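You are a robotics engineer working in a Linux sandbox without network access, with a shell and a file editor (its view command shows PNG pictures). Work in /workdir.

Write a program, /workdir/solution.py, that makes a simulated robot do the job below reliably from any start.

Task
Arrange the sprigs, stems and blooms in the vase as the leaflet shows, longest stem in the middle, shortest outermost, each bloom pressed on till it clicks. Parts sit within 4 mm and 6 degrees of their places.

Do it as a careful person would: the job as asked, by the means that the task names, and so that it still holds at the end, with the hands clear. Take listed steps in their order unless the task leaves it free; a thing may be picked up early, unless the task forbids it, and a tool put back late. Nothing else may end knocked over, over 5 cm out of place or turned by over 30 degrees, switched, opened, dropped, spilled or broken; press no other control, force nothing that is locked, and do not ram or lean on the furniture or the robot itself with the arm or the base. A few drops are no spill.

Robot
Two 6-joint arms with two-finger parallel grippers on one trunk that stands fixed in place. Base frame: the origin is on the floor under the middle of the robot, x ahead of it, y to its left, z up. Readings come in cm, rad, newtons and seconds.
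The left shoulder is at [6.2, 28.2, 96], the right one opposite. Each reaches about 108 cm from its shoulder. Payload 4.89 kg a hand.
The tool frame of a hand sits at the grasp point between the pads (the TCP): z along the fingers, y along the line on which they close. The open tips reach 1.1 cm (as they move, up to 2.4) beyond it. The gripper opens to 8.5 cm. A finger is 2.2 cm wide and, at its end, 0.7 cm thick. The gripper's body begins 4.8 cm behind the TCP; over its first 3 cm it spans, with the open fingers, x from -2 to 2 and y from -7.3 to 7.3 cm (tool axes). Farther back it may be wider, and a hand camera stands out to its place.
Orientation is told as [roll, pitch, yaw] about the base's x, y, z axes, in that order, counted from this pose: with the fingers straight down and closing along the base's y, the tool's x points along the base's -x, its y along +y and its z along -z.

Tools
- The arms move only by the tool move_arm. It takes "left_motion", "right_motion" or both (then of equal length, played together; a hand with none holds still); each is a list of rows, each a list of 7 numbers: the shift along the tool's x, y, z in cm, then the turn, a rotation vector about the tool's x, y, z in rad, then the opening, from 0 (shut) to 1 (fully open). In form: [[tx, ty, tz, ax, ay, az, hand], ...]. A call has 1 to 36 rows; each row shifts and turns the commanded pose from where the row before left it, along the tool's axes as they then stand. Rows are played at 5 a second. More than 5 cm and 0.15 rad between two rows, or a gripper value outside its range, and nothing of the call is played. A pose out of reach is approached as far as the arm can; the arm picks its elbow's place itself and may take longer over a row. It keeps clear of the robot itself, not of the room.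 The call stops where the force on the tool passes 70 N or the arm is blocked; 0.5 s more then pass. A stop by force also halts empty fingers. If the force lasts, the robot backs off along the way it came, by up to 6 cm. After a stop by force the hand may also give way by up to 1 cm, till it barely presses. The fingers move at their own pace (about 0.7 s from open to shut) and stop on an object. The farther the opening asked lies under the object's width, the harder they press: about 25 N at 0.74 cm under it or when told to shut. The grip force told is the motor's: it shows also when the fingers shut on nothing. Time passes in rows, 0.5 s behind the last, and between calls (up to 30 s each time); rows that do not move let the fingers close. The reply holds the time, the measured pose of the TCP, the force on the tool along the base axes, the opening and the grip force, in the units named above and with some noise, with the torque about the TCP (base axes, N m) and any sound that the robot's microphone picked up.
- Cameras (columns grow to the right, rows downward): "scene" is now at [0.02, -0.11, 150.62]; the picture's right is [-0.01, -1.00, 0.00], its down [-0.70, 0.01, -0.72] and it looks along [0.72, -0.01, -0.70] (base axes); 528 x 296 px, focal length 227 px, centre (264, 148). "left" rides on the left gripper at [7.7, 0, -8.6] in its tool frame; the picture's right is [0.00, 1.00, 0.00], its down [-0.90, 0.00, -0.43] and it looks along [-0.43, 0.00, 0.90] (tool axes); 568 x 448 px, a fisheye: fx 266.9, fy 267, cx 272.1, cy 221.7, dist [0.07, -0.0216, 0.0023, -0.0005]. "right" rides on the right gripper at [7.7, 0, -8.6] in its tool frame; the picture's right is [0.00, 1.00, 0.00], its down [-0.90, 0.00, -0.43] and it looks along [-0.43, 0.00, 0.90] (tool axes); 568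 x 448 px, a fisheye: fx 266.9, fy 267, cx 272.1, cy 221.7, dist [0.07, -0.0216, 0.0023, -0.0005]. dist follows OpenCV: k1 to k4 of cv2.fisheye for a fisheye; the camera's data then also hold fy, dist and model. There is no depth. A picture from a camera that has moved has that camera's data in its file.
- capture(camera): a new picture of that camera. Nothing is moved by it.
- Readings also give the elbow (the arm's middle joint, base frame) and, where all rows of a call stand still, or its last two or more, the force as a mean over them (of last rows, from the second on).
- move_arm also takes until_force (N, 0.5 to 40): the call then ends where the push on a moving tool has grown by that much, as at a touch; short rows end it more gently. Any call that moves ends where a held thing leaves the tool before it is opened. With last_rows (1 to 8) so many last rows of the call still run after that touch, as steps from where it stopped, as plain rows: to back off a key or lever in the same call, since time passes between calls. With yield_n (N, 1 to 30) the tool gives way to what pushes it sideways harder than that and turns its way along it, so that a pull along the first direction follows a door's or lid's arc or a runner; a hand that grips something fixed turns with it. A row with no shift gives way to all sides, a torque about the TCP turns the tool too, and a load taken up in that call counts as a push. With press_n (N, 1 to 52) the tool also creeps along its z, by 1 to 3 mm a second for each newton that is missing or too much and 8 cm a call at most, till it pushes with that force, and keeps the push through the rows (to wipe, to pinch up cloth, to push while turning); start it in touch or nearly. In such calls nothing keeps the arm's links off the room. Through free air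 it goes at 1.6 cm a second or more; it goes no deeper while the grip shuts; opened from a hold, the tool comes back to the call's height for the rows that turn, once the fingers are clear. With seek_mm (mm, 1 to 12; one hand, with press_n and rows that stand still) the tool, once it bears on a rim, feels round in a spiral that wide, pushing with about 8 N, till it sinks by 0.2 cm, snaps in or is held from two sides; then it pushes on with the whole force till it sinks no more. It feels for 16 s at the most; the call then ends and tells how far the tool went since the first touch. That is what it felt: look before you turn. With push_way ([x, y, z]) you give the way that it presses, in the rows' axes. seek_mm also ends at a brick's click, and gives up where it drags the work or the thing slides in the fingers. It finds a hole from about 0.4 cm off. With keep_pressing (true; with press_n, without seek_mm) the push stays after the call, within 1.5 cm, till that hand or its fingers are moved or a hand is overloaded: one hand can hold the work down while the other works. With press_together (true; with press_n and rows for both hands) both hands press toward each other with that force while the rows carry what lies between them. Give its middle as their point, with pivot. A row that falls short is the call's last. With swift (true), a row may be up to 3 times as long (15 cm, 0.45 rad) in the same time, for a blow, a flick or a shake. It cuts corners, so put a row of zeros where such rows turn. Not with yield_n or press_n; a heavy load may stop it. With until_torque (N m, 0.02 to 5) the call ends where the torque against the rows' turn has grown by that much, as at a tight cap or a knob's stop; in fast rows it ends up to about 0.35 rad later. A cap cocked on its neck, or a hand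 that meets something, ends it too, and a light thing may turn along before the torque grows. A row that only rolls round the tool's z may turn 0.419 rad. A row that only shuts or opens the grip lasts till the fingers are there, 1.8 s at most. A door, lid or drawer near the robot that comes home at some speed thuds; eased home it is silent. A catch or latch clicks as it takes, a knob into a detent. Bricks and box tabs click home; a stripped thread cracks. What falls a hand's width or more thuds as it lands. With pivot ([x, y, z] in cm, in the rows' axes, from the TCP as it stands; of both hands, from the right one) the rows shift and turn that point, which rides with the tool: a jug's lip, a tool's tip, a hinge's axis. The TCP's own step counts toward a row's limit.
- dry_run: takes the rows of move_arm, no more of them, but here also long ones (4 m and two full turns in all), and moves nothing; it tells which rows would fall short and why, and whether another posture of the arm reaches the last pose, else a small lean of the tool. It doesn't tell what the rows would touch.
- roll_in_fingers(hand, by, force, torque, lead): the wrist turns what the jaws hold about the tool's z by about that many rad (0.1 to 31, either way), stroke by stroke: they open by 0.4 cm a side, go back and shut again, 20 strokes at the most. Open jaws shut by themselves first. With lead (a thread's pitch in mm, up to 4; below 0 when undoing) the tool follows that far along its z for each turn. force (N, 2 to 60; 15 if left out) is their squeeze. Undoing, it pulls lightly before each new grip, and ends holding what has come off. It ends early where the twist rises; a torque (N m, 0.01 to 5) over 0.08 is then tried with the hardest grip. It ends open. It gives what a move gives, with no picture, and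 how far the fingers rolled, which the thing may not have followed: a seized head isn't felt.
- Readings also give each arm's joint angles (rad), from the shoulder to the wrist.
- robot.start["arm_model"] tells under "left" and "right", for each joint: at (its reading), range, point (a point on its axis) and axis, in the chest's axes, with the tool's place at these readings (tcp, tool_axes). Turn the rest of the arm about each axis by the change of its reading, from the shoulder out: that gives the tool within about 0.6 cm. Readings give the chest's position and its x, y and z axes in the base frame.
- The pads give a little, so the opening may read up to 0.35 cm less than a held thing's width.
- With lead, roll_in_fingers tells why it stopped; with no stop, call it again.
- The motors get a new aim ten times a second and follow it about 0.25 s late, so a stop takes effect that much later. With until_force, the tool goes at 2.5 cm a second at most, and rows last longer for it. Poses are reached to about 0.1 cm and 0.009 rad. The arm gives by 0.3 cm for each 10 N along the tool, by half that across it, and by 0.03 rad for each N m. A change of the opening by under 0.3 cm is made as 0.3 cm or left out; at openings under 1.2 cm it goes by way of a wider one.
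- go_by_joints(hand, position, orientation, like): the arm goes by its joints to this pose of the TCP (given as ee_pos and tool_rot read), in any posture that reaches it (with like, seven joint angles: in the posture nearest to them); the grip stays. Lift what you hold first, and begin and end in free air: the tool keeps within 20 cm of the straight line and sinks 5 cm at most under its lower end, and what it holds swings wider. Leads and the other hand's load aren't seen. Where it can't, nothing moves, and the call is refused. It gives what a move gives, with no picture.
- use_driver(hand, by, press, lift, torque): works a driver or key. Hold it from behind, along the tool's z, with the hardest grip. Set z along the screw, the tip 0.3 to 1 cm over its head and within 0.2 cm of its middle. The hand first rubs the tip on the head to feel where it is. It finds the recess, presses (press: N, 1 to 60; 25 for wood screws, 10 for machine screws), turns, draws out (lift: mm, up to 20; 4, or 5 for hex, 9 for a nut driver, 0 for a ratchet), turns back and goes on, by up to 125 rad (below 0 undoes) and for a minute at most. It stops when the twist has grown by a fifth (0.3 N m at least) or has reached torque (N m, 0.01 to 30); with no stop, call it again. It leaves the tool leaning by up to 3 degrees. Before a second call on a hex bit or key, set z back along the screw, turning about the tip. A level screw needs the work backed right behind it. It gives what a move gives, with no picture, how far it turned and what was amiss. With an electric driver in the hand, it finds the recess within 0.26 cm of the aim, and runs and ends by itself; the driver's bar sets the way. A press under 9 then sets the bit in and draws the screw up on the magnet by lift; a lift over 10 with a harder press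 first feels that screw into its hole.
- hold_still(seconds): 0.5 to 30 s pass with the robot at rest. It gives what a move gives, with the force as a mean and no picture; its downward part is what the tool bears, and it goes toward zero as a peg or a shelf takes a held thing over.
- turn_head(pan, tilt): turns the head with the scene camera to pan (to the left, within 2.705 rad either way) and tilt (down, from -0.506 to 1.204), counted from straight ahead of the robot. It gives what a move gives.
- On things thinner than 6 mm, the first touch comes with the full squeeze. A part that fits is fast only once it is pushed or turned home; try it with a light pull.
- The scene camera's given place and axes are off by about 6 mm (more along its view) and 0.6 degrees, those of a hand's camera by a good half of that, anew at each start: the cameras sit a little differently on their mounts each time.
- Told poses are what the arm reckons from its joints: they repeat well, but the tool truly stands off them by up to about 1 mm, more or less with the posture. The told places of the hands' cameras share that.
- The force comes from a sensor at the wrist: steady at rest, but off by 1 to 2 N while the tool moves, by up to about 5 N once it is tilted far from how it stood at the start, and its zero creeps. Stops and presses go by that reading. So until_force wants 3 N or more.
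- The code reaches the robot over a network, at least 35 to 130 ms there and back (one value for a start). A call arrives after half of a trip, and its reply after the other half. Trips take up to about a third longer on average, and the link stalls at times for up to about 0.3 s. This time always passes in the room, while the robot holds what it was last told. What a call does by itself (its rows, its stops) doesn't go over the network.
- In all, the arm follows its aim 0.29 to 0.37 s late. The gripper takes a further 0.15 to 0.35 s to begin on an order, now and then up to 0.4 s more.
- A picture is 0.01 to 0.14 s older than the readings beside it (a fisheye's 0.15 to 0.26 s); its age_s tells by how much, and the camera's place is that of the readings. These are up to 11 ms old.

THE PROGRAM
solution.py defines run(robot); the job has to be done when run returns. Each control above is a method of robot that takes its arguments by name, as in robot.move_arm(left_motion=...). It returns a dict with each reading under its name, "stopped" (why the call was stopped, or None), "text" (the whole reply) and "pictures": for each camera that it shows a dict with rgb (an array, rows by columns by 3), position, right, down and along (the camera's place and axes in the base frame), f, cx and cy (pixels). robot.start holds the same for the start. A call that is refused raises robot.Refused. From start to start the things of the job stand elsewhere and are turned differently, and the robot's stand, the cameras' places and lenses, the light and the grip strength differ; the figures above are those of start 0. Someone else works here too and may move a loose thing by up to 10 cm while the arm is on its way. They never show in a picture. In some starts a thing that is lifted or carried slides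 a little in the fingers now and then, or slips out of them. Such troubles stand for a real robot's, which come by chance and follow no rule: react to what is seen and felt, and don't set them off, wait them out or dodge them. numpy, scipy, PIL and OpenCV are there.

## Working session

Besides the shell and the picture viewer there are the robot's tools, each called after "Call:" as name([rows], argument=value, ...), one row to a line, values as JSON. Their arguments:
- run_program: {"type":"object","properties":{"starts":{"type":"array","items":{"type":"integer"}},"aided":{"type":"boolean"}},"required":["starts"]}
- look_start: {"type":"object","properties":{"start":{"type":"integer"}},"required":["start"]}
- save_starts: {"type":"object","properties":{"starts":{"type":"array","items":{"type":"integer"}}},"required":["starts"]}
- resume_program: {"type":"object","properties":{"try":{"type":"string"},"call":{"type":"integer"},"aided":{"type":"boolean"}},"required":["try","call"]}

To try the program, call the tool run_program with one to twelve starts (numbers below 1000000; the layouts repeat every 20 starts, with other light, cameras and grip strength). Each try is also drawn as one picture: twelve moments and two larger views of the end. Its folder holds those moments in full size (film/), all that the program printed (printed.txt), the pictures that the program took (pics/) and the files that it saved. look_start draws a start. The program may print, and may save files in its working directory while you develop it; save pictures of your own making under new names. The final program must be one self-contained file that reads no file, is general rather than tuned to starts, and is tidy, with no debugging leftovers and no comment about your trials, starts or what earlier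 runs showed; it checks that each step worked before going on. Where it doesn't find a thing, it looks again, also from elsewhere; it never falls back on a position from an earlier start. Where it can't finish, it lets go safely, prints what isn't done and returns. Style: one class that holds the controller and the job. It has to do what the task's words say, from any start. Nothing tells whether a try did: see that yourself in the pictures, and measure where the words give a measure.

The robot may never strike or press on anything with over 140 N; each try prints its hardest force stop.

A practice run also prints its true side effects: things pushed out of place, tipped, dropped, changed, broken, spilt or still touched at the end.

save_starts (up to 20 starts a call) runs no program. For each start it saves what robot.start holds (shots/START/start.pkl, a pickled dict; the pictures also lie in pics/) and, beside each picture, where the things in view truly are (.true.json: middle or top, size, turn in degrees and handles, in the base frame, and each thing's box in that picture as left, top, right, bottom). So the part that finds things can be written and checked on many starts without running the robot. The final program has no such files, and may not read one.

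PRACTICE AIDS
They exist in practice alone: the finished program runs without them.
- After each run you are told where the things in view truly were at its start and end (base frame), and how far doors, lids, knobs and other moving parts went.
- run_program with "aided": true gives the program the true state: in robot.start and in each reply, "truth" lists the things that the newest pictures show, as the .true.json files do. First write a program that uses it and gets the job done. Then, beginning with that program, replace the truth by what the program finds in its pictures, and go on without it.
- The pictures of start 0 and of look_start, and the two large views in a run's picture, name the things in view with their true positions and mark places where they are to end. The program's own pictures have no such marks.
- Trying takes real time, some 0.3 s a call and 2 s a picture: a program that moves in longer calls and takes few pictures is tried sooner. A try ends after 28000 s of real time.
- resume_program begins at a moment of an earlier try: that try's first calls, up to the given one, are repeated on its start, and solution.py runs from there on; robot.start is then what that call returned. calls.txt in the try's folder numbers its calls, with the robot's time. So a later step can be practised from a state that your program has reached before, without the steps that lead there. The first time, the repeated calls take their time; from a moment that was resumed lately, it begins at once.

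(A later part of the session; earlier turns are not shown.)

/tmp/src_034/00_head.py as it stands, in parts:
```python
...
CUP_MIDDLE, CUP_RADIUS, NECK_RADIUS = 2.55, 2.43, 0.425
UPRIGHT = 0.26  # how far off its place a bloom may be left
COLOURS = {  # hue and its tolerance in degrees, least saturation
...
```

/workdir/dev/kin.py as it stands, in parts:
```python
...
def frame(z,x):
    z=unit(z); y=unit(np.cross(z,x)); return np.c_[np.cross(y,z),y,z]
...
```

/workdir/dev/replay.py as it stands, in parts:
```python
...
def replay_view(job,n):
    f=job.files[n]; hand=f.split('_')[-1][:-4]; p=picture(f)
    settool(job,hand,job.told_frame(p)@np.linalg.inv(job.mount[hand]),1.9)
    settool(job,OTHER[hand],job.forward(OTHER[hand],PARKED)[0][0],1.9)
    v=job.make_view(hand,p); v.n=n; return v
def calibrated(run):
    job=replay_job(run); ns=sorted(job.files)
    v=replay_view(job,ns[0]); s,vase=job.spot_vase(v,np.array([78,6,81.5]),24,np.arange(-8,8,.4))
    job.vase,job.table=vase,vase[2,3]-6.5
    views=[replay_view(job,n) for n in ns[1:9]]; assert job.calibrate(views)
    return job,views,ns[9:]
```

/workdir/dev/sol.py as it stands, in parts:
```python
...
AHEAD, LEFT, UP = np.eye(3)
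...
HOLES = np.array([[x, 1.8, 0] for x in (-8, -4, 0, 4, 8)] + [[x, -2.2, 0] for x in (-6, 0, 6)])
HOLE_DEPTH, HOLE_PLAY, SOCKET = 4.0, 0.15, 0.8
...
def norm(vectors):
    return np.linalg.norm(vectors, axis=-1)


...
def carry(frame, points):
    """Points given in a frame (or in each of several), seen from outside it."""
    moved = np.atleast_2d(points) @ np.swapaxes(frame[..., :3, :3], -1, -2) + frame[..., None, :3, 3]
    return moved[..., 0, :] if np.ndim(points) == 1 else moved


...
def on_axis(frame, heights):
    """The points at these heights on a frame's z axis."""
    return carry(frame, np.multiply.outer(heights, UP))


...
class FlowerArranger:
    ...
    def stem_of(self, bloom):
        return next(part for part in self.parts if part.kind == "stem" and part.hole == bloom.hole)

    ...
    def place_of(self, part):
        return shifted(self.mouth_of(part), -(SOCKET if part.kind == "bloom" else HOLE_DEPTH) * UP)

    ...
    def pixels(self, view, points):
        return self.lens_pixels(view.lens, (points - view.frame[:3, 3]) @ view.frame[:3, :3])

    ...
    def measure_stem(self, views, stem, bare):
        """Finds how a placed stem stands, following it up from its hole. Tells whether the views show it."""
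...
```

```bash
cd /workdir && tail -75 runs/034_start119/calls.txt | awk '{printf "%s:%s:%s  ", $1,$2,$4} END{print ""}'; ls runs/034_start119/pics/*.png | tail -30 | xargs -n1 basename | tr '\n' ' '; echo; cat dev/ln.py; cat dev/lg.sh; ls runs
```

```text
640:1591.8:move_arm  641:1594.5:move_arm  642:1595.8:move_arm  643:1597.8:move_arm  644:1597.8:capture  645:1604.1:move_arm  646:1604.2:capture  647:1608.2:move_arm  648:1608.3:capture  649:1616.2:move_arm  650:1616.3:capture  651:1620.0:move_arm  652:1623.8:move_arm  653:1623.8:capture  654:1628.6:move_arm  655:1628.7:capture  656:1630.4:move_arm  657:1634.1:move_arm  658:1637.5:move_arm  659:1638.6:move_arm  660:1644.7:move_arm  661:1647.4:move_arm  662:1648.7:move_arm  663:1652.2:move_arm  664:1652.3:capture  665:1660.0:move_arm  666:1660.1:capture  667:1663.8:move_arm  668:1667.5:move_arm  669:1667.6:capture  670:1672.4:move_arm  671:1672.5:capture  672:1674.7:move_arm  673:1674.8:capture  674:1679.0:move_arm  675:1679.0:capture  676:1683.2:move_arm  677:1683.3:capture  678:1687.1:move_arm  679:1687.2:capture  680:1690.7:move_arm  681:1693.5:move_arm  682:1693.6:capture  683:1695.3:move_arm  684:1695.4:capture  685:1702.3:move_arm  686:1702.3:capture  687:1706.4:move_arm  688:1706.5:capture  689:1708.8:move_arm  690:1708.9:capture  691:1713.3:move_arm  692:1713.4:capture  693:1717.4:move_arm  694:1717.5:capture  695:1723.7:move_arm  696:1723.8:capture  697:1726.1:move_arm  698:1726.2:capture  699:1729.6:move_arm  700:1729.7:capture  701:1732.2:move_arm  702:1732.3:capture  703:1740.7:move_arm  704:1740.8:capture  705:1743.3:move_arm  706:1743.4:capture  707:1750.2:move_arm  708:1750.3:capture  709:1753.0:move_arm  710:1756.9:move_arm  711:1757.0:capture  712:1761.4:move_arm  713:1761.5:capture  714:1766.0:move_arm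  
700_left.png 702_left.png 704_left.png 706_left.png 709_right.png 712_right.png 721_left.png 723_left.png 726_right.png 728_right.png 730_right.png 732_right.png 734_right.png 736_right.png 739_left.png 741_left.png 743_left.png 745_left.png 747_left.png 749_left.png 752_left.png 754_left.png 756_left.png 758_left.png 760_left.png 762_left.png 764_left.png 766_left.png 769_right.png 771_right.png 
"""dataset of lean measures of a run"""
import sys; sys.path.insert(0,'/workdir/dev')
from off import *
import re
def cases(run):
    d='/workdir/runs/'+run; caps=[]; jobf=None; last=0; moves=0
    jobs=sorted(glob.glob(d+'/job*.pkl'),key=lambda f:int(re.search(r'job(\d+)',f)[1]))
    pend=[]
    for l in open(d+'/log.txt'):
        w=l.split()
        if len(w)>1 and w[1]=='capture': caps.append(int(w[0]))
        elif l.startswith('   stem'): pend=list(caps)
        elif l.startswith('LEAN'):
            m=re.match(r'LEAN (\w+) (None|\[[^\]]*\])',l); lean=None if m[2]=='None' else np.array(m[2][1:-1].split(),float)
            n=caps[-1]; jf=[j for j in jobs if int(re.search(r'job(\d+)',j)[1])<=n][-1]
            use=[c for c in caps if c>n-9][-4:]
            yield d,jf,use,m[1],lean
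            caps=[]
        elif l.startswith(('   FINISH','   INSPECT','PUSH','STEP')): caps=[]
def setup(d,jf,use,name):
    job=loaded(jf); views=[view_of(job,f'{d}/c{c:03d}.pkl') for c in use]
    job.vase=views[-1].vase
    i=[k for k,p in enumerate(job.parts) if p.name==name][0]
    first=min(k for k,p in enumerate(job.parts) if not p.placed)
    for k,p in enumerate(job.parts):
        if k<=max(first,i) : p.placed=True; p.frame=job.place_of(p); p.in_hand=None
    return job,views,job.parts[i]
def true_lean(views,job,bloom):
    T=sum([v.truth or [] for v in views[::-1]],[])
    b=[t for t in T if bloom.name in t['name']]; v=[t for t in T if t['name']=='vase']
    if not b or not v: return None
    V=pose(turn(np.radians(v[0]['yaw'])*UP),np.array(v[0]['centre'],float))
    # yaw from our estimate is finer
    V[:3,:3]=job.vase[:3,:3] if abs(np.trace(V[:3,:3].T@job.vase[:3,:3])-3)<3e-4 else V[:3,:3]
    return (np.array(b[0]['centre'])-carry(V,HOLES[bloom.hole]))[:2]
if __name__=='__main__':
    for s in sys.argv[1:]:
        for d,jf,use,name,lean in cases('024_start'+s):
            job,views,bloom=setup(d,jf,use,name)
            stem=job.stem_of(bloom)
            ok=job.measure_stem(views,stem,False); mid=(stem.length-SOCKET+1.9)*UP
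            rod=(carry(stem.frame,mid)-carry(job.place_of(stem),mid))[:2] if ok else None
            f=job.measure_bloom(views,name,job.place_of(bloom))
            cup=None if f is None else carry(f,CUP_MIDDLE*UP)-carry(job.place_of(bloom),CUP_MIDDLE*UP)
            print(s,use,name,'run',None if lean is None else lean[:2],'rod',rod,'cup',cup,'true',true_lean(views,job,bloom),flush=True)
#!/bin/bash
# lg.sh rundir fromcall tocall : compact log
awk -v a=$2 -v b=$3 '/^[0-9]+ (move|capture|hold)/{n=$1} n>=a && n<=b' runs/$1/log.txt | grep -vE "^rod|^    (True|False)|^ +[0-9.]+ +[0-9.]+ |edges|^ [0-9]\.[0-9 ]" | sed "s/array//g; s/np.float64//g; s/_motion//g; s/'//g; s/  */ /g; s/the force on the tool changed by as much as was asked.*nearly/FORCE/; s/stopped in row \([0-9]*\) ([a-z]* hand): the force on the tool changed.*\(heard: [a-z]*\)/STOP\1 \2/; s/stopped in row \([0-9]*\) ([a-z]* hand): the force on the tool changed.*/STOP\1/" | cut -c1-${4:-190}
002_start1
003_start0
004_start12
005_start0
005_start12
005_start6
006_start0
007_start0
008_start0
009_start0
010_start0
011_start0
012_start0
013_start0
014_start0
015_start20
015_start25
016_start21
016_start22
016_start23
016_start26
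016_start27
016_start29
016_start30
016_start33
016_start35
016_start36
016_start37
016_start39
017_start20
017_start21
017_start22
017_start23
017_start25
017_start26
018_start20
018_start21
018_start22
018_start23
018_start25
018_start26
019_start22
020_start22
021_start24
021_start28
021_start31
021_start32
021_start34
021_start38
022_start20
023_start20
024_start21
024_start23
024_start24
024_start25
024_start27
024_start28
024_start29
024_start30
024_start33
024_start34
024_start35
024_start37
025_start40
025_start42
025_start44
025_start46
025_start51
025_start52
025_start54
025_start56
025_start58
025_start59
026_start60
026_start61
026_start62
026_start63
026_start64
026_start65
026_start66
026_start67
026_start68
026_start69
027_start61
028_start61
029_start61
030_start70
030_start71
030_start72
030_start73
030_start74
030_start75
030_start76
030_start77
030_start78
030_start79
031_start80
031_start81
031_start83
031_start84
031_start85
031_start87
031_start88
031_start90
031_start93
031_start94
031_start97
031_start99
032_start88
033_start85
033_start93
034_start101
034_start108
034_start117
034_start119
034_start82
034_start86
034_start89
034_start91
034_start92
034_start95
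034_start96
034_start98
```

```bash
cd /workdir && cat > /tmp/l34.py <<'EOF'
import sys; sys.path.insert(0,'/workdir/dev')
from replay import *
np.set_printoptions(precision=2,suppress=True,linewidth=200)
E={int(l.split()[0]):[float(x) for x in l.split()] for l in open('/tmp/e34.txt')}
s=int(sys.argv[1]); last=int(sys.argv[2]); w=E[s]
job,views,rest=calibrated(f'034_start{s}')
for p in job.parts: p.placed=True; p.frame=job.place_of(p); p.in_hand=None
vs=[replay_view(job,n) for n in rest[-last:]]
for v in vs:
    eye=v.frame[:3,3]; d=carry(np.linalg.inv(job.vase),eye)
    # which stem it faces
    best=min((norm(job.pixels(v,on_axis(job.place_of(p),p.length-4.25))-[272,222]),p.hole) for p in job.parts if p.kind=='stem')
    print(v.n,job.files[v.n].split('_')[-1],'eye in vase',d,'dist',round(norm(d),1))
B=[p for p in job.parts if p.kind=='bloom']
for b in sorted(B,key=lambda b:b.hole):
    stem=job.stem_of(b)
    true=np.array(w[4+2*b.hole:6+2*b.hole])-w[1:3]-(job.vase[:3,:3]@HOLES[b.hole])[:2]
    print(b.name,'true',true,round(norm(true),2))
    heights=np.outer([stem.length-SOCKET+b.length/2,HOLE_DEPTH/2],UP)
    groups=[vs[i:i+2] for i in range(0,len(vs)-1)]+[vs]
    for g in groups:
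        stem.frame=job.place_of(stem)
        if job.measure_stem(g,stem,False):
            a,h=carry(stem.frame-job.place_of(stem),heights)*[1,1,0]
            print('   ',[v.n for v in g] if len(g)<3 else 'all','at bloom',a[:2],'in hole',h[:2],'lean',(a-.4*h)[:2],round(norm(a-.4*h),2))
    stem.frame=job.place_of(stem)
EOF
timeout 550 python3 /tmp/l34.py 119 24
```

```text
721 left.png eye in vase [ 7.81 19.98 10.21] dist 23.8
723 left.png eye in vase [22.57 -2.19  6.25] dist 23.5
726 right.png eye in vase [-1.98 19.74  6.34] dist 20.8
728 right.png eye in vase [16.64 15.96  6.19] dist 23.9
730 right.png eye in vase [ 8.54 18.64  9.25] dist 22.5
732 right.png eye in vase [-10.31  17.36  13.33] dist 24.2
734 right.png eye in vase [ 8.43 17.46 14.39] dist 24.1
736 right.png eye in vase [-13.91  22.16  16.98] dist 31.2
739 left.png eye in vase [25.35  2.11 16.85] dist 30.5
741 left.png eye in vase [24.79 -4.33 16.84] dist 30.3
743 left.png eye in vase [3.52 9.18 6.2 ] dist 11.6
745 left.png eye in vase [-9.12 20.36  7.24] dist 23.5
747 left.png eye in vase [ 2.16 19.5   7.09] dist 20.9
749 left.png eye in vase [22.3  11.16 11.34] dist 27.4
752 left.png eye in vase [12.34  6.97 14.27] dist 20.1
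754 left.png eye in vase [  1.63 -15.94  10.31] dist 19.1
756 left.png eye in vase [  4.85 -15.52  14.28] dist 21.6
758 left.png eye in vase [16.82 -9.84 14.3 ] dist 24.2
760 left.png eye in vase [ 10.08 -13.88  13.18] dist 21.6
762 left.png eye in vase [12.53 15.91  9.26] dist 22.3
764 left.png eye in vase [12.54 14.81 14.38] dist 24.2
766 left.png eye in vase [16.77 -7.71 14.44] dist 23.4
769 right.png eye in vase [-5.82 18.8  14.5 ] dist 24.4
771 right.png eye in vase [13.68  9.83 19.19] dist 25.5
pink true [-0.02 -0.12] 0.13
    [726, 728] at bloom [-0.13 -0.14] in hole [-0.08 -0.12] lean [-0.1 -0.1] 0.14
    [730, 732] at bloom [-0.15 -0.19] in hole [-0.18 -0.24] lean [-0.08 -0.09] 0.12
    [732, 734] at bloom [-0.12 -0.13] in hole [-0.14 -0.14] lean [-0.06 -0.07] 0.1
    [734, 736] at bloom [-0.08 -0.12] in hole [-0.12 -0.14] lean [-0.03 -0.07] 0.07
    [741, 743] at bloom [-0.03  0.  ] in hole [-0.02 -0.06] lean [-0.02  0.02] 0.03
    [743, 745] at bloom [-0.02  0.  ] in hole [-0.07 -0.06] lean [0.01 0.02] 0.02
    [745, 747] at bloom [-0.03 -0.01] in hole [-0.02  0.03] lean [-0.02 -0.02] 0.03
    [747, 749] at bloom [-0.13 -0.06] in hole [-0.15 -0.03] lean [-0.07 -0.05] 0.09
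    [756, 758] at bloom [0.01 0.16] in hole [-0.13 -0.63] lean [0.06 0.42] 0.42
    [760, 762] at bloom [-0.03 -0.04] in hole [-0.09 -0.01] lean [ 0.01 -0.04] 0.04
    [764, 766] at bloom [ 0.03 -0.05] in hole [-0.2  -0.02] lean [ 0.11 -0.04] 0.12
    [766, 769] at bloom [ 0.01 -0.01] in hole [-0.11 -0.15] lean [0.05 0.04] 0.07
    [769, 771] at bloom [-0.06 -0.09] in hole [-0.09 -0.12] lean [-0.03 -0.04] 0.05
    all at bloom [-0.03 -0.05] in hole [-0.09 -0.07] lean [ 0.01 -0.02] 0.02
yellow true [ 0.23 -0.31] 0.39
    [726, 728] at bloom [ 0.12 -0.37] in hole [-0.14 -0.11] lean [ 0.18 -0.33] 0.38
    [728, 730] at bloom [ 0.25 -0.37] in hole [ 0.39 -0.1 ] lean [ 0.1  -0.33] 0.35
    [730, 732] at bloom [ 0.06 -0.44] in hole [-0.13 -0.29] lean [ 0.11 -0.32] 0.34
    [732, 734] at bloom [ 0.07 -0.37] in hole [-0.11 -0.18] lean [ 0.11 -0.3 ] 0.32
    [734, 736] at bloom [ 0.05 -0.38] in hole [-0.05 -0.16] lean [ 0.07 -0.32] 0.32
    [741, 743] at bloom [ 0.25 -0.24] in hole [-0.2  -0.11] lean [ 0.33 -0.19] 0.38
    [743, 745] at bloom [ 0.16 -0.25] in hole [-0.03 -0.08] lean [ 0.17 -0.22] 0.28
    [745, 747] at bloom [ 0.15 -0.28] in hole [-0.01 -0.02] lean [ 0.15 -0.28] 0.31
    [747, 749] at bloom [ 0.11 -0.31] in hole [-0.06 -0.05] lean [ 0.13 -0.29] 0.32
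    [752, 754] at bloom [ 0.2  -0.26] in hole [ 0.03 -0.09] lean [ 0.19 -0.22] 0.29
    [756, 758] at bloom [ 0.22 -0.3 ] in hole [-0.02 -0.11] lean [ 0.23 -0.26] 0.35
    [758, 760] at bloom [ 0.27 -0.4 ] in hole [-0.15  0.12] lean [ 0.33 -0.45] 0.56
    [760, 762] at bloom [ 0.25 -0.3 ] in hole [-0.13  0.04] lean [ 0.31 -0.31] 0.44
    [764, 766] at bloom [ 0.2 -0.3] in hole [-0.06 -0.04] lean [ 0.22 -0.28] 0.36
    [766, 769] at bloom [ 0.15 -0.22] in hole [-0.01 -0.11] lean [ 0.16 -0.18] 0.24
    [769, 771] at bloom [ 0.12 -0.29] in hole [-0.03 -0.15] lean [ 0.13 -0.23] 0.26
    all at bloom [ 0.19 -0.29] in hole [-0.07 -0.08] lean [ 0.21 -0.25] 0.33
orange true [-0.02  0.01] 0.02
    [726, 728] at bloom [-0.08 -0.01] in hole [-0.18 -0.11] lean [-0.01  0.03] 0.03
    [728, 730] at bloom [0.13 0.01] in hole [-0.23 -0.11] lean [0.22 0.06] 0.23
    [730, 732] at bloom [-0.14 -0.14] in hole [-0.13 -0.06] lean [-0.09 -0.12] 0.15
    [732, 734] at bloom [-0.15 -0.08] in hole [-0.13 -0.08] lean [-0.09 -0.05] 0.1
    [734, 736] at bloom [-0.12 -0.07] in hole [-0.07 -0.05] lean [-0.09 -0.05] 0.11
    [743, 745] at bloom [-0.07  0.06] in hole [-0.15 -0.04] lean [-0.01  0.07] 0.07
    [745, 747] at bloom [-0.07  0.01] in hole [-0.16 -0.16] lean [-0.01  0.07] 0.07
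    [747, 749] at bloom [-0.13 -0.06] in hole [0.01 0.05] lean [-0.14 -0.08] 0.16
    [752, 754] at bloom [-0.03  0.05] in hole [-0.02 -0.02] lean [-0.02  0.06] 0.06
    [756, 758] at bloom [-0.02  0.01] in hole [-0.08  0.04] lean [ 0.01 -0.01] 0.02
    [758, 760] at bloom [-0.04  0.04] in hole [-0.08  0.02] lean [-0.01  0.03] 0.03
    [760, 762] at bloom [-0.04  0.01] in hole [-0.08  0.06] lean [-0.01 -0.01] 0.01
    [764, 766] at bloom [-0.1  0. ] in hole [-0.04  0.08] lean [-0.08 -0.03] 0.09
    [766, 769] at bloom [-0.11  0.02] in hole [-0.03  0.04] lean [-0.1  0. ] 0.1
    [769, 771] at bloom [-0.13 -0.09] in hole [0.   0.16] lean [-0.13 -0.15] 0.2
    all at bloom [-0.09 -0.04] in hole [-0.05  0.07] lean [-0.07 -0.07] 0.1
purple true [0.23 0.02] 0.24
    [726, 728] at bloom [ 0.23 -0.  ] in hole [-0.07 -0.04] lean [0.26 0.01] 0.26
    [728, 730] at bloom [ 0.24 -0.  ] in hole [0.14 0.02] lean [ 0.18 -0.01] 0.18
    [730, 732] at bloom [ 0.2  -0.03] in hole [-0.04 -0.14] lean [0.22 0.02] 0.22
    [732, 734] at bloom [0.19 0.02] in hole [-0.04 -0.12] lean [0.21 0.06] 0.22
    [734, 736] at bloom [ 0.15 -0.02] in hole [ 0.02 -0.07] lean [0.15 0.01] 0.15
    [745, 747] at bloom [0.26 0.01] in hole [-0.1 -0.2] lean [0.31 0.09] 0.32
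    [747, 749] at bloom [ 0.24 -0.04] in hole [0.04 0.07] lean [ 0.23 -0.06] 0.23
    [752, 754] at bloom [0.28 0.07] in hole [0.1  0.01] lean [0.24 0.06] 0.25
    [756, 758] at bloom [0.26 0.08] in hole [ 0.08 -0.04] lean [0.23 0.09] 0.25
    [758, 760] at bloom [0.26 0.08] in hole [ 0.09 -0.08] lean [0.22 0.12] 0.25
    [760, 762] at bloom [0.25 0.06] in hole [0.12 0.07] lean [0.21 0.03] 0.21
    [764, 766] at bloom [0.25 0.04] in hole [0.03 0.1 ] lean [0.23 0.  ] 0.23
    [766, 769] at bloom [0.19 0.16] in hole [-0.02  0.25] lean [0.2  0.06] 0.21
    [769, 771] at bloom [0.19 0.04] in hole [-0.03  0.05] lean [0.2  0.02] 0.2
    all at bloom [0.23 0.03] in hole [0.02 0.01] lean [0.23 0.03] 0.23
red true [-0.01 -0.06] 0.06
    [721, 723] at bloom [-0.1   0.04] in hole [-0.05  0.12] lean [-0.08 -0.01] 0.08
    [723, 726] at bloom [-0.14  0.08] in hole [-0.09  0.17] lean [-0.1   0.01] 0.1
    [726, 728] at bloom [-0.14 -0.07] in hole [-0.1   0.04] lean [-0.1  -0.09] 0.14
    [728, 730] at bloom [-0.14 -0.07] in hole [0.02 0.1 ] lean [-0.15 -0.11] 0.18
    [730, 732] at bloom [-0.13 -0.06] in hole [-0.11 -0.08] lean [-0.09 -0.03] 0.09
    [732, 734] at bloom [-0.13 -0.05] in hole [-0.12 -0.04] lean [-0.08 -0.03] 0.09
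    [734, 736] at bloom [-0.12 -0.04] in hole [-0.1 -0. ] lean [-0.08 -0.04] 0.09
    [736, 739] at bloom [-0.15  0.04] in hole [-0.13  0.13] lean [-0.09 -0.01] 0.09
    [739, 741] at bloom [-0.13  0.03] in hole [-0.01  0.05] lean [-0.12  0.01] 0.12
    [745, 747] at bloom [-0.09 -0.11] in hole [-0.08  0.02] lean [-0.06 -0.12] 0.13
    [747, 749] at bloom [-0.07 -0.04] in hole [-0.07  0.04] lean [-0.04 -0.05] 0.07
    [756, 758] at bloom [-0.06 -0.01] in hole [-0.03  0.06] lean [-0.05 -0.04] 0.06
    [758, 760] at bloom [-0.06 -0.  ] in hole [-0.03  0.06] lean [-0.05 -0.03] 0.06
    [760, 762] at bloom [-0.03  0.08] in hole [-0.03  0.06] lean [-0.01  0.05] 0.05
    [764, 766] at bloom [-0.08  0.04] in hole [-0.06  0.07] lean [-0.06  0.01] 0.06
    [769, 771] at bloom [-0.13  0.03] in hole [-0.09  0.06] lean [-0.09  0.  ] 0.09
    all at bloom [-0.1  -0.02] in hole [-0.07  0.06] lean [-0.07 -0.04] 0.08
```

```bash
cd /workdir && (timeout 550 python3 /tmp/l34.py 92 22 | grep -v "eye in" | awk '/true/{p=($NF>0.25)} p' > /tmp/o92 &  timeout 550 python3 /tmp/l34.py 117 22 | grep -v "eye in" | awk '/true/{p=($NF>0.25)} p' > /tmp/o117 & timeout 550 python3 /tmp/l34.py 101 22 | grep -v "eye in" | awk '/true/{p=($NF>0.25)} p' > /tmp/o101; wait); for s in 92 117 101; do echo == $s; cat /tmp/o$s; done; nproc
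```

```text
== 92
pink true [-0.28  0.15] 0.32
    [809, 811] at bloom [-0.3  -0.03] in hole [0.02 0.08] lean [-0.31 -0.06] 0.31
    [813, 816] at bloom [-0.43 -0.2 ] in hole [-0.06 -0.07] lean [-0.41 -0.17] 0.44
    [820, 822] at bloom [-0.27  0.15] in hole [-0.06  0.15] lean [-0.24  0.09] 0.26
    [824, 827] at bloom [-0.3   0.04] in hole [-0.09  0.09] lean [-0.27  0.01] 0.27
    [841, 843] at bloom [-0.35  0.02] in hole [0.31 0.42] lean [-0.48 -0.15] 0.5
    [843, 846] at bloom [-0.18  0.08] in hole [-0.27  0.28] lean [-0.07 -0.03] 0.07
    all at bloom [-0.3   0.05] in hole [-0.09  0.13] lean [-0.26 -0.  ] 0.26
red true [ 0.06 -0.34] 0.34
    [818, 820] at bloom [-0.12 -0.3 ] in hole [ 0.01 -0.05] lean [-0.12 -0.28] 0.3
    [824, 827] at bloom [ 0.1  -0.29] in hole [ 0.07 -0.04] lean [ 0.08 -0.27] 0.29
    [839, 841] at bloom [ 0.   -0.33] in hole [-0.03 -0.02] lean [ 0.01 -0.32] 0.33
    all at bloom [-0.01 -0.34] in hole [ 0.09 -0.03] lean [-0.04 -0.33] 0.33
== 117
pink true [0.33 0.07] 0.33
    [718, 720] at bloom [0.32 0.08] in hole [ 0.09 -0.05] lean [0.28 0.1 ] 0.3
    [720, 723] at bloom [0.26 0.1 ] in hole [-0.08  0.02] lean [0.29 0.1 ] 0.3
    [723, 725] at bloom [0.25 0.09] in hole [0.02 0.16] lean [0.24 0.03] 0.24
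    [725, 727] at bloom [0.24 0.13] in hole [ 0.07 -0.04] lean [0.21 0.14] 0.26
    [727, 729] at bloom [0.27 0.13] in hole [-0.01 -0.04] lean [0.28 0.14] 0.31
    [729, 731] at bloom [0.23 0.09] in hole [-0.02 -0.05] lean [0.24 0.11] 0.27
    [735, 737] at bloom [0.23 0.16] in hole [-0.02  0.04] lean [0.24 0.14] 0.28
    [743, 745] at bloom [0.25 0.13] in hole [-0.02  0.01] lean [0.26 0.13] 0.29
    [749, 752] at bloom [0.29 0.12] in hole [0.02 0.04] lean [0.28 0.11] 0.3
    [752, 754] at bloom [0.28 0.07] in hole [0.02 0.02] lean [0.27 0.06] 0.28
    all at bloom [0.27 0.12] in hole [0. 0.] lean [0.27 0.12] 0.29
== 101
orange true [-0.13  0.3 ] 0.33
    [890, 892] at bloom [ 0.04 -0.61] in hole [-0.04  0.  ] lean [ 0.05 -0.61] 0.61
    [892, 901] at bloom [-0.69 -0.39] in hole [-0.02 -0.  ] lean [-0.68 -0.39] 0.78
    [901, 903] at bloom [-0.05  0.24] in hole [0.03 0.06] lean [-0.07  0.22] 0.23
    [905, 907] at bloom [-0.09  0.25] in hole [-0.    0.03] lean [-0.09  0.24] 0.26
    [907, 910] at bloom [-0.09  0.28] in hole [0.   0.05] lean [-0.09  0.26] 0.27
    [910, 912] at bloom [-0.1  0.3] in hole [-0.05  0.12] lean [-0.08  0.26] 0.27
    [916, 918] at bloom [-0.1   0.31] in hole [-0.05  0.12] lean [-0.08  0.26] 0.27
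    [922, 924] at bloom [-0.1   0.28] in hole [-0.16  0.1 ] lean [-0.04  0.24] 0.25
    [926, 929] at bloom [-0.1   0.46] in hole [-0.16 -0.07] lean [-0.04  0.49] 0.49
    [929, 931] at bloom [-0.06  0.39] in hole [-0.16 -0.1 ] lean [0.   0.43] 0.43
    [931, 933] at bloom [-0.19  0.26] in hole [-0.    0.07] lean [-0.19  0.23] 0.3
    [935, 937] at bloom [-0.05  0.37] in hole [-0.26 -0.09] lean [0.06 0.41] 0.41
    [937, 940] at bloom [-0.16  0.25] in hole [0.08 0.27] lean [-0.19  0.14] 0.24
    [940, 942] at bloom [-0.16  0.26] in hole [0.07 0.03] lean [-0.19  0.25] 0.31
    all at bloom [-0.12  0.27] in hole [-0.03  0.06] lean [-0.11  0.25] 0.27
2
```

```bash
cd /workdir && grep -n "LEAN" src/80_job.py | head; for r in runs/031_start8[0-5] runs/026_start6[0-3]; do echo == $r; grep -E "^LEAN|NUDGE|TIP" $r/log.txt | cut -c1-110 | tr '\n' ';' | sed 's/  */ /g; s/LEAN //g' | cut -c1-1500; echo; done
```

```text
234:        frame = self.align_rod(views, place, (HOLE_DEPTH + 0.3, top - 0.3), [], reaches=[(0.45, 0.3 + LEAN * top)])
239:        if frame is None or angle(frame[:3, 2], UP) > 1.6 * LEAN or norm(on_axis(frame - place, HOLE_DEPTH)[:2]) > 0.6:
365:        share = self.agreement([self.take(hand)], part, part.frame, LEAN)
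464:            log('LEAN', bloom.name, lean, tr(self, bloom.name), self.place_of(bloom)[:2, 3])
495:            for part in parts: log('   INSPECT', part.name, self.agreement(views, part, self.place_of(part), LEAN))
496:            missing = [part for part in parts if self.agreement(views, part, self.place_of(part), LEAN) < 0.6]
== runs/031_start80
pink [-0.29 -0.17 0. ] [] [73.14 10.9 ];NUDGE right 0.6253291371435927 awry 0.07943934331203464 [ 0.81 0.58 -0. ] [ 0.04 0.03 -1. ] [-0.05 -0.03 ;pink [ 0.22 0.16 -0. ] [] [73.14 10.9 ];NUDGE left 0.4175977300095576 awry 0.007884396535567122 [-0.81 -0.58 -0. ] [-0.04 -0.03 -1. ] [ 0.08 0.05 -;pink [-0.15 0.08 -0. ] [] [73.14 10.9 ];red [ 0.35 0.13 -0. ] [] [69.15 -4.6 ];NUDGE left 0.6980057584087923 awry 0.08868092211241267 [-0.96 -0.27 -0. ] [-0.05 -0.01 -1. ] [ 0.04 0.02 -0;red [ 0.3 -0.06 -0. ] [] [69.15 -4.6 ];NUDGE right 0.5260468794772568 awry 0.06364029375776167 [-0.97 0.25 -0. ] [-0.05 0.01 -1. ] [ 0.07 -0.01 -;red [ 0.32 -0. -0. ] [] [69.15 -4.6 ];NUDGE right 0.5602052870288449 awry 0.07634514274637004 [-1. 0.08 -0. ] [-0.05 0. -1. ] [ 0.07 -0. -;red [-0.08 -0.04 0. ] [] [69.15 -4.6 ];yellow [ 0.44 0.18 -0. ] [] [72.17 6.98];NUDGE left 0.6731140693792139 awry 0.04944542447934713 [-0.9 -0.43 -0. ] [-0.05 -0.02 -1. ] [ 0.03 0.01 -0;yellow [ 0.35 -0.16 -0. ] [] [72.17 6.98];NUDGE left 0.4292316497343439 awry 0.008348288420260282 [-0.91 0.42 -0. ] [-0.05 0.02 -1. ] [ 0.06 -0.03 -;yellow [-0.07 -0.02 0. ] [] [72.17 6.98];purple [-0.08 0.44 -0. ] [] [70.15 -0.76];NUDGE left 1.70865766053942 awry 0.4456645636572539 [ 0.58 -0.82 -0. ] [ 0.03 -0.04 -1. ] [-0.01 0.04 -0. ;purple [-0.03 -0.06 -0. ] [] [70.15 -0.76];orange [-0.39 -0.4 -0. ] [] [71.14 3.16];NUDGE right 0.30862530098683494 awry 0.015714546849402013 [ 0.7 0.71 -0.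 ] [ 0.04 0.04 -1. ] [-0.03 -0.03;orange [ 0.57 -0.1

== runs/031_start81
pink [-0.19 0.35 0. ] [] [80.65 15.97];NUDGE left 0.47301740731578606 awry 0.03194269622618172 [ 0.51 -0.86 -0. ] [ 0.03 -0.04 -1. ] [-0.02 0.03 ;pink [-0.41 -0.07 0. ] [] [80.65 15.97];NUDGE left 0.5390956611658515 awry 0.022696184581847068 [ 0.98 0.19 -0. ] [ 0.05 0.01 -1. ] [-0.02 -0. ;pink [ 0.08 0.1 -0. ] [] [80.65 15.97];red [0.13 0.35 0. ] [] [93.07 5.89];NUDGE left 1.942284718884074 awry 0.3653434726584103 [ 0.02 -1. -0. ] [ 0.01 -0.64 -0.77] [0.02 0.04 0. ] ;red [ 0.07 -0.05 0. ] [] [93.07 5.89];yellow [ 0.35 -0.13 0. ] [] [83.76 13.41];NUDGE left 1.7211530505780255 awry 0.15586305148400387 [-0.87 0.49 -0. ] [-0.05 0.03 -1. ] [ 0.07 -0.02 0;yellow [-0.04 -0. 0. ] [] [83.76 13.41];purple [-0.05 0.06 -0. ] [] [89.97 8.37];orange [ 0.1 -0.81 -0. ] [] [86.89 10.87];NUDGE right 1.5167423540223033 awry 0.10545825443203242 [-0.02 1. -0. ] [-0.01 0.64 -0.77] [-0. 0.03 ;orange [ 0.1 -0.69 -0. ] [] [86.89 10.87];NUDGE right 1.6784079317329166 awry 0.1262298948302171 [-0.02 1. -0. ] [-0.01 0.64 -0.77] [-0. 0. 0.] [;orange [ 0.1 -0.69 -0. ] [] [86.89 10.87];NUDGE right 1.7116514882182445 awry 0.12588195508833752 [-0.02 1. -0. ] [-0.01 0.64 -0.77] [-0. 0. 0.] ;orange [-0.08 0.1 -0. ] [] [86.89 10.87];pink [-0.62 -0.07 -0. ] [] [80.68 15.92];NUDGE left 0.6065950941140945 awry 0.09155106100465922 [ 1. 0.02 -0. ] [ 0.05 0. -1. ] [0.08 0.01 0. ;pink [ 0.3 -0.06 -0. ] [] [80.68 15.92];NUDGE left 2.1053964031293515 awry 3.011738524305224 [ 0.95 -0.33 -0. ] [ 0.05 -0.02 -1. ] [ 0.07 -0.

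== runs/031_start83
pink [-0.04 0.16 0. ] [] [77.91 6.77];red [-0.03 -0.49 -0. ] [] [90.38 16.8 ];NUDGE right 1.3550561358028475 awry 0.1286866376114176 [ 0.19 0.98 -0. ] [ 0.12 0.63 -0.77] [0. 0.01 0. ;red [0.02 0.13 0. ] [] [90.38 16.8 ];yellow [-0.02 -0.14 0. ] [] [81.02 9.31];purple [-0.16 -0.64 -0. ] [] [87.23 14.35];NUDGE left 1.6883828919390726 awry 0.2317522932037541 [ 0.02 1. -0. ] [ 0. 0.05 -1. ] [0.01 0.03 0. ];purple [-0.02 -0.1 0. ] [] [87.23 14.35];orange [-0.46 0.41 -0. ] [] [84.15 11.82];NUDGE left 0.5670705373764358 awry 0.017697035533992614 [ 0.76 -0.66 -0. ] [ 0.04 -0.03 -1. ] [-0.02 0.01 -;orange [ 0.11 -0.07 0. ] [] [84.15 11.82];pink [0.02 0.42 0. ] [] [77.94 6.78];NUDGE right 2.1081032556104495 awry 2.1205619477447875 [ 0.87 0.49 -0. ] [ 0.05 0.03 -1. ] [0. 0.02 0. ;TIP left 0.5385648106029611 [ 0. 0. -1.];pink [ 0.07 0.05 -0. ] [] [77.94 6.78];red [-0.01 0.08 0. ] [] [90.36 16.86];yellow [-0.05 -0.16 0. ] [] [81.04 9.3 ];purple [-0.31 -0.52 -0. ] [] [87.26 14.34];NUDGE left 2.31190925242066 awry 2.2643652847892435 [ 0.33 -0.95 -0. ] [ 0.02 -0.05 -1. ] [0. 0.01 0. ] 0;TIP left 0.6396266848288942 [ 0. 0. -1.];purple [ 0.01 0.26 -0. ] [] [87.26 14.34];NUDGE left 0.93090732997389 awry 0.029881659704630557 [-0.02 -1. -0. ] [-0. -0.05 -1. ] [ 0.01 0.11 -0.;purple [-0.03 -0.05 -0. ] [] [87.26 14.34];orange [ 0.17 -0.11 0. ] [] [84.15 11.82];pink [ 0.05 -0.01 0. ] [] [77.94 6.78];red [-0.01 0.06 0. ] [] [90.36 16.86];yellow [ 0.02 -0.13 0. ] [] [81.04 9.3 ];purple [ 0.02 -0.02 0.

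== runs/031_start84
pink [-0.26 0.25 0. ] [] [70.76 1.05];NUDGE left 0.39243586454620516 awry 0.02851524512942117 [ 0.73 -0.68 -0. ] [ 0.04 -0.04 -1. ] [-0.04 0.04 ;pink [-0.01 -0.04 0. ] [] [70.76 1.05];red [0.03 0.02 0. ] [] [86.63 3.07];yellow [-0.52 0.52 0. ] [] [74.86 1.48];NUDGE right 0.6933803144122305 awry 0.040772351040982674 [ 0.74 -0.67 -0. ] [ 0.04 -0.04 -1. ] [ 0.04 -0.04 ;yellow [ 0.02 -0.1 -0. ] [] [74.86 1.48];purple [-0.07 -0.02 0. ] [] [82.79 2.54];orange [ 0.04 -0.56 0. ] [] [78.74 2.06];NUDGE right 0.8839293274069288 awry 0.07047462354163607 [-0.13 0.99 -0. ] [-0.01 0.05 -1. ] [ 0. -0.03 ;orange [0.08 0.03 0. ] [] [78.74 2.06];pink [ 0.03 -0.09 0. ] [] [70.81 0.99];red [ 0.1 -0.02 0. ] [] [86.67 3.12];yellow [-0.47 0.57 -0. ] [] [74.77 1.52];NUDGE left 0.4266008244563356 awry 0.03956369767474691 [ 0.61 -0.79 -0. ] [ 0.03 -0.04 -1. ] [ 0.04 -0.04 0;yellow [-0.5 0.5 -0. ] [] [74.77 1.52];NUDGE left 0.6356938482000148 awry 0.048039702969200015 [ 0.74 -0.67 -0. ] [ 0.04 -0.04 -1. ] [ 0.03 -0.03 ;yellow [-0.5 0.44 -0. ] [] [74.77 1.52];NUDGE left 0.5497314187362348 awry 0.019232148923861676 [ 0.74 -0.67 -0. ] [ 0.04 -0.04 -1. ] [ 0.02 -0.02 ;yellow [ 0.03 -0.12 0. ] [] [74.77 1.52];purple [-0.06 -0.03 0. ] [] [82.7 2.59];orange [0.05 0.24 0. ] [] [78.74 2.06];pink [ 0.01 -0.08 0. ] [] [70.81 0.99];red [ 0.06 -0.01 0. ] [] [86.67 3.12];yellow [-0.05 -0.21 -0. ] [] [74.77 1.52];purple [0.01 0. 0. ] [] [82.7 2.59];orange [0.04 0.1 0. ] [] [78.74 2.06];

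== runs/031_start85
pink [-0.07 0.45 0. ] [] [82.57 1.23];NUDGE left 0.7568905500564566 awry 0.07240690339830208 [ 0.08 -1. -0. ] [ 0. -0.05 -1. ] [-0. 0. 0.] 0;pink [-0.09 0.13 0. ] [] [82.57 1.23];red [-0.46 -0.07 -0. ] [] [67.1 -2.85];NUDGE right 0.5031644710896443 awry 0.0707062773804946 [ 1. 0.08 -0. ] [ 0.05 0. -1. ] [0. 0. 0.] 0;red [-0.03 -0.01 0. ] [] [67.1 -2.85];yellow [-0.04 0.52 0. ] [] [78.73 0.25];NUDGE left 0.6534413003054655 awry 0.014309869605491797 [ 0.09 -1. -0. ] [ 0. -0.05 -1. ] [-0. 0.02 ;yellow [-0.14 -0.1 -0. ] [] [78.73 0.25];purple [0.03 0.14 0. ] [] [71. -1.81];orange [0.05 0.59 0. ] [] [74.84 -0.76];NUDGE right 0.5461300966028062 awry 0.0014080041699798512 [-0.09 -1. -0. ] [-0. -0.05 -1. ] [0. 0.03 0;orange [ 0.12 0.04 -0. ] [] [74.84 -0.76];pink [ 0.03 -0.01 0. ] [] [82.57 1.3 ];red [0.06 0.06 0. ] [] [67.11 -2.82];yellow [-0.03 0.01 0. ] [] [78.71 0.27];purple [ 0.03 0.07 -0. ] [] [70.98 -1.79];orange [0.14 0.08 0. ] [] [74.84 -0.76];

== runs/026_start60
pink [0.05 0.01 0. ] [] [73.2 10.85];red [0.01 0. 0. ] [] [69.16 -4.63];yellow [-0.53 -0.03 -0. ] [] [72.13 6.95];NUDGE right 0.4458679300883325 awry 0.03868658471371576 [ 1. 0.09 -0. ] [ 0.05 0. -1. ] [-0.01 -0. -;yellow [ 0.04 -0.06 0. ] [] [72.13 6.95];purple [ 0.41 -0.01 -0. ] [] [70.11 -0.79];NUDGE left 0.5907766322998768 awry 0.06817023797022595 [-1. 0.08 -0. ] [-0.05 0. -1. ] [ 0.06 -0. -0;purple [ 0.39 -0.12 0. ] [] [70.11 -0.79];NUDGE left 0.5307817039281368 awry 0.04512025671917829 [-0.97 0.25 -0. ] [-0.05 0.01 -1. ] [ 0.06 -0.02 0;purple [-0.05 0.03 0. ] [] [70.11 -0.79];orange [-0.6 -0.43 -0. ] [] [71.13 3.09];NUDGE left 0.4916517552606324 awry 0.006522233219881245 [ 0.82 0.58 -0. ] [ 0.04 0.03 -1. ] [0.01 0.01 0. ;orange [ 0.2 -0.01 0. ] [] [71.13 3.09];pink [0.04 0.03 0. ] []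 [73.15 10.83];red [ 0.12 0.04 -0. ] [] [69.11 -4.65];yellow [-0.21 -0.34 -0. ] [] [72.14 6.96];NUDGE left 2.140396373750106 awry 1.628298020953892 [ 0.82 -0.57 -0. ] [ 0.04 -0.03 -1. ] [-0.03 -0.05 -0. ;TIP right 0.39163523784594134 [ 0. 0. -1.];yellow [ 0.07 -0.17 -0. ] [] [72.14 6.96];purple [ 0.46 -0.16 -0. ] [] [70.12 -0.78];NUDGE right 0.9334015848944002 awry 0.10093524812196074 [-0.91 0.42 0. ] [-0.31 0.14 -0.94] [ 0.03 -0.01 -;purple [-0.07 -0.06 0. ] [] [70.12 -0.78];orange [ 0.21 -0.09 -0. ] [] [71.13 3.09];pink [0.02 0.01 0. ] [] [73.15 10.83];red [ 0.09 -0.05 0. ] [] [69.11 -4.65];yellow [ 0.05 -0.14 -0. ] [] [72.14 6.96];purple [ 0. -0.12 0. ] [] [70.12 -0.78];orange [ 0.24 -0.0

== runs/026_start61

== runs/026_start62
pink [ 0.03 -0.17 0. ] [] [75.02 3.34];red [-0.12 -0.05 0. ] [] [84.44 16.28];yellow [-0.4 -0.28 0. ] [] [77.35 6.62];NUDGE right 0.39088892362766847 awry 0.023175515357122315 [ 0.83 0.56 -0. ] [ 0.04 0.03 -1. ] [-0.03 -0.02;yellow [-0.05 0.05 -0. ] [] [77.35 6.62];purple [-0.44 0.26 0. ] [] [82.04 13.1 ];NUDGE left 0.7003742755959725 awry 0.08114926744212735 [ 0.9 -0.44 -0. ] [ 0.05 -0.02 -1. ] [-0.02 0.01 0;purple [-0.12 0.01 -0. ] [] [82.04 13.1 ];orange [-0.46 -0.35 0. ] [] [79.68 9.85];NUDGE right 0.5454657771192605 awry 0.06052608349886615 [0.83 0.56 0. ] [ 0.28 0.19 -0.94] [-0.02 -0.02 0. ;orange [-0.02 -0.08 0. ] [] [79.68 9.85];pink [ 0.03 -0.23 0. ] [] [74.99 3.37];red [0.04 0.03 0. ] [] [84.37 16.34];yellow [ 0.05 -0.56 0. ] [] [77.34 6.61];NUDGE left 0.5827042681944965 awry 0.019545450840596106 [-0.07 1. -0. ] [-0. 0.05 -1. ] [ 0. -0. 0.] ;yellow [-0.04 -0. 0. ] [] [77.34 6.61];purple [-0.02 -0. 0. ] [] [82.02 13.1 ];orange [ 0.04 -0.66 0. ] [] [79.68 9.85];NUDGE right 0.6881318674564969 awry 0.006950218198636726 [-0.07 1. 0. ] [-0.02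 0.34 -0.94] [ 0. -0.01 ;orange [ 0.07 0.07 -0. ] [] [79.68 9.85];pink [-0.02 -0.19 0. ] [] [74.99 3.37];red [ 0.02 -0.03 0. ] [] [84.37 16.34];yellow [0.01 0.02 0. ] [] [77.34 6.61];purple [-0.07 -0.01 -0. ] [] [82.02 13.1 ];orange [-0.02 0.11 -0. ] [] [79.68 9.85];

== runs/026_start63
pink [ 0.02 -0.01 0. ] [] [78.01 6.86];red [0.05 0.04 0. ] [] [90.48 16.88];yellow [-0.46 0.2 -0. ] [] [81.09 9.46];NUDGE left 0.5540952963536575 awry 0.048482905101492925 [ 0.93 -0.36 -0. ] [ 0.05 -0.02 -1. ] [-0.02 0.01 -;yellow [0.11 0.02 0. ] [] [81.09 9.46];purple [-0.16 0.16 0. ] [] [87.31 14.49];orange [-0.32 0.56 -0. ] [] [84.22 11.92];NUDGE left 0.6363029713395234 awry 0.012677196911316465 [ 0.48 -0.87 -0. ] [ 0.03 -0.05 -1. ] [-0.01 0.01 -;orange [ 0.13 0.11 -0. ] [] [84.22 11.92];pink [0.14 0.14 0. ] [] [78. 6.89];red [-0.03 -0.09 -0. ] [] [90.44 16.95];yellow [-0.24 0.47 -0. ] [] [81.11 9.4 ];NUDGE left 0.9693693880413102 awry 0.041061573956545694 [ 0.48 -0.87 0. ] [ 0.31 -0.56 -0.77] [-0.01 0.02 -;yellow [-0.15 0.57 -0. ] [] [81.11 9.4 ];NUDGE left 1.3744251552340305 awry 0.07090874928158725 [ 0.32 -0.95 -0. ] [ 0.28 -0.82 -0.5 ] [ 0. -0.01 0;yellow [ 0.1 0. -0. ] [] [81.11 9.4 ];purple [-0.09 0.1 0. ] [] [87.33 14.43];orange [0.02 0.09 0. ] [] [84.22 11.92];pink [ 0.02 -0.1 -0. ] [] [78. 6.89];red [-0.06 -0.15 -0. ] [] [90.44 16.95];yellow [ 0.14 -0.06 0. ] [] [81.11 9.4 ];purple [-0.04 0.15 0. ] [] [87.33 14.43];orange [0.09 0.03 0. ] [] [84.22 11.92];
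```

```bash
cd /workdir && grep -h "^LEAN" runs/025_start4[02]/log.txt | head -5 | cut -c1-200; grep -n "def tr" -A6 src/*.py | head -12; cat > /tmp/ls.py <<'EOF'
import glob,re,numpy as np
np.set_printoptions(precision=2,suppress=True,linewidth=200)
alln=[];after=[];rounds=[];rep=[];fin=[]
for f in sorted(glob.glob('/workdir/runs/02[56]_*/log.txt')+glob.glob('/workdir/runs/031_*/log.txt')):
    prev=None; nud=False; r=0; last={}; n=0
    for l in open(f):
        if l.startswith('LEAN'):
            m=re.match(r'LEAN (\w+) (None|\[[^\]]*\])',l)
            if m[2]=='None': print(f,'None'); continue
            v=np.array(m[2][1:-1].split(),float)[:2]; alln.append(np.linalg.norm(v))
            if nud: after.append(np.linalg.norm(v))
            elif m[1] in last and np.linalg.norm(v-last[m[1]])<.25: rep.append(np.linalg.norm(v-last[m[1]]))
            if m[1]=='pink' and prev!='pink': r+=1
            prev=m[1]; nud=False; last[m[1]]=v
        elif l.startswith('NUDGE'): nud=True; n+=1
    if r: rounds.append((r,n)); fin+= [np.linalg.norm(v) for v in last.values()]
b=[0,.1,.15,.2,.23,.26,.29,.33,.37,.41,.45,.6,2]
print(b); print('all',np.histogram(alln,b)[0]); print('after nudge',np.histogram(after,b)[0]); print('final',np.histogram(fin,b)[0])
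print('repeat diff',np.percentile(rep,[50,75,90,97])); print(rounds)
EOF
python3 /tmp/ls.py
```

```text
LEAN pink [-0.21  0.52 -0.  ] [('pink bloom', [72.8, 11.4, 88.9], 162.0, 3)] [73.05 10.89]
LEAN pink [ 0.1  -0.09  0.  ] [('pink bloom', [73.0, 10.8, 88.9], 162.0, 0)] [73.05 10.89]
LEAN red [-0.08  0.01 -0.  ] [('red bloom', [69.0, -4.6, 88.9], 20.0, 0)] [69.11 -4.62]
LEAN yellow [-0.52 -0.31 -0.  ] [('yellow bloom', [71.5, 6.7, 91.9], 24.0, 3)] [72.13  6.98]
LEAN yellow [0.03 0.01 0.  ] [('yellow bloom', [72.1, 7.0, 91.9], 24.0, 0)] [72.13  6.98]
src/20_arms.py:294:    def travel(self, goals, rest=1, effort=400):
src/20_arms.py-295-        """Brings one or both hands to joint angles by a free way. Tells whether they got there."""
src/20_arms.py-296-        start = np.array([self.joints(hand) for hand in HANDS])
src/20_arms.py-297-        goal = np.array([goals.get(hand, start[index]) for index, hand in enumerate(HANDS)])
src/20_arms.py-298-        corners = self.route(start, goal, effort) if np.isfinite(goal).all() else None
src/20_arms.py-299-        if corners is None:
src/20_arms.py-300-            return False
--
src/50_rod.py:3:    def trace_rod(self, view, frame, span, reach, ends, radius=ROD_RADIUS):
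src/50_rod.py-4-        """Follows a green rod between two heights of its frame, up to `reach` from where it is expected.
src/50_rod.py-5-
src/50_rod.py-6-        Gives rays (eye, direction, height on the rod or None) that meet the rod's axis; `ends` lists the heights
[0, 0.1, 0.15, 0.2, 0.23, 0.26, 0.29, 0.33, 0.37, 0.41, 0.45, 0.6, 2]
all [223 124  66  30  16  20  16  18  31  29  97  50]
after nudge [78 48 24  9  3 13 11  9 10  9 22 11]
final [72 38 20 12  7  3  2  0  0  0  0  0]
repeat diff [0.07 0.11 0.16 0.19]
[(3, 6), (3, 7), (2, 2), (2, 5), (2, 2), (3, 14), (3, 7), (4, 13), (3, 5), (3, 10), (3, 6), (3, 5), (3, 4), (4, 10), (3, 9), (3, 6), (5, 12), (3, 7), (3, 7), (2, 11), (3, 12), (3, 6), (3, 6), (2, 4), (3, 6), (2, 7), (4, 8), (5, 11), (2, 3), (4, 22), (4, 14)]
```

```bash
cd /workdir && sed -i 's/^UPRIGHT = 0.26 /UPRIGHT = 0.22 /' src/00_head.py && python3 dev/final.py && diff solution.py /tmp/final_034.py; python3 -m py_compile solution.py && cp solution.py /tmp/final_035.py && md5sum solution.py
```

```text
2070 lines; longest 120
54c54
< UPRIGHT = 0.22  # how far off its place a bloom may be left
---
> UPRIGHT = 0.26  # how far off its place a bloom may be left
3913e6c01220451803d512739f94e33e  solution.py
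```

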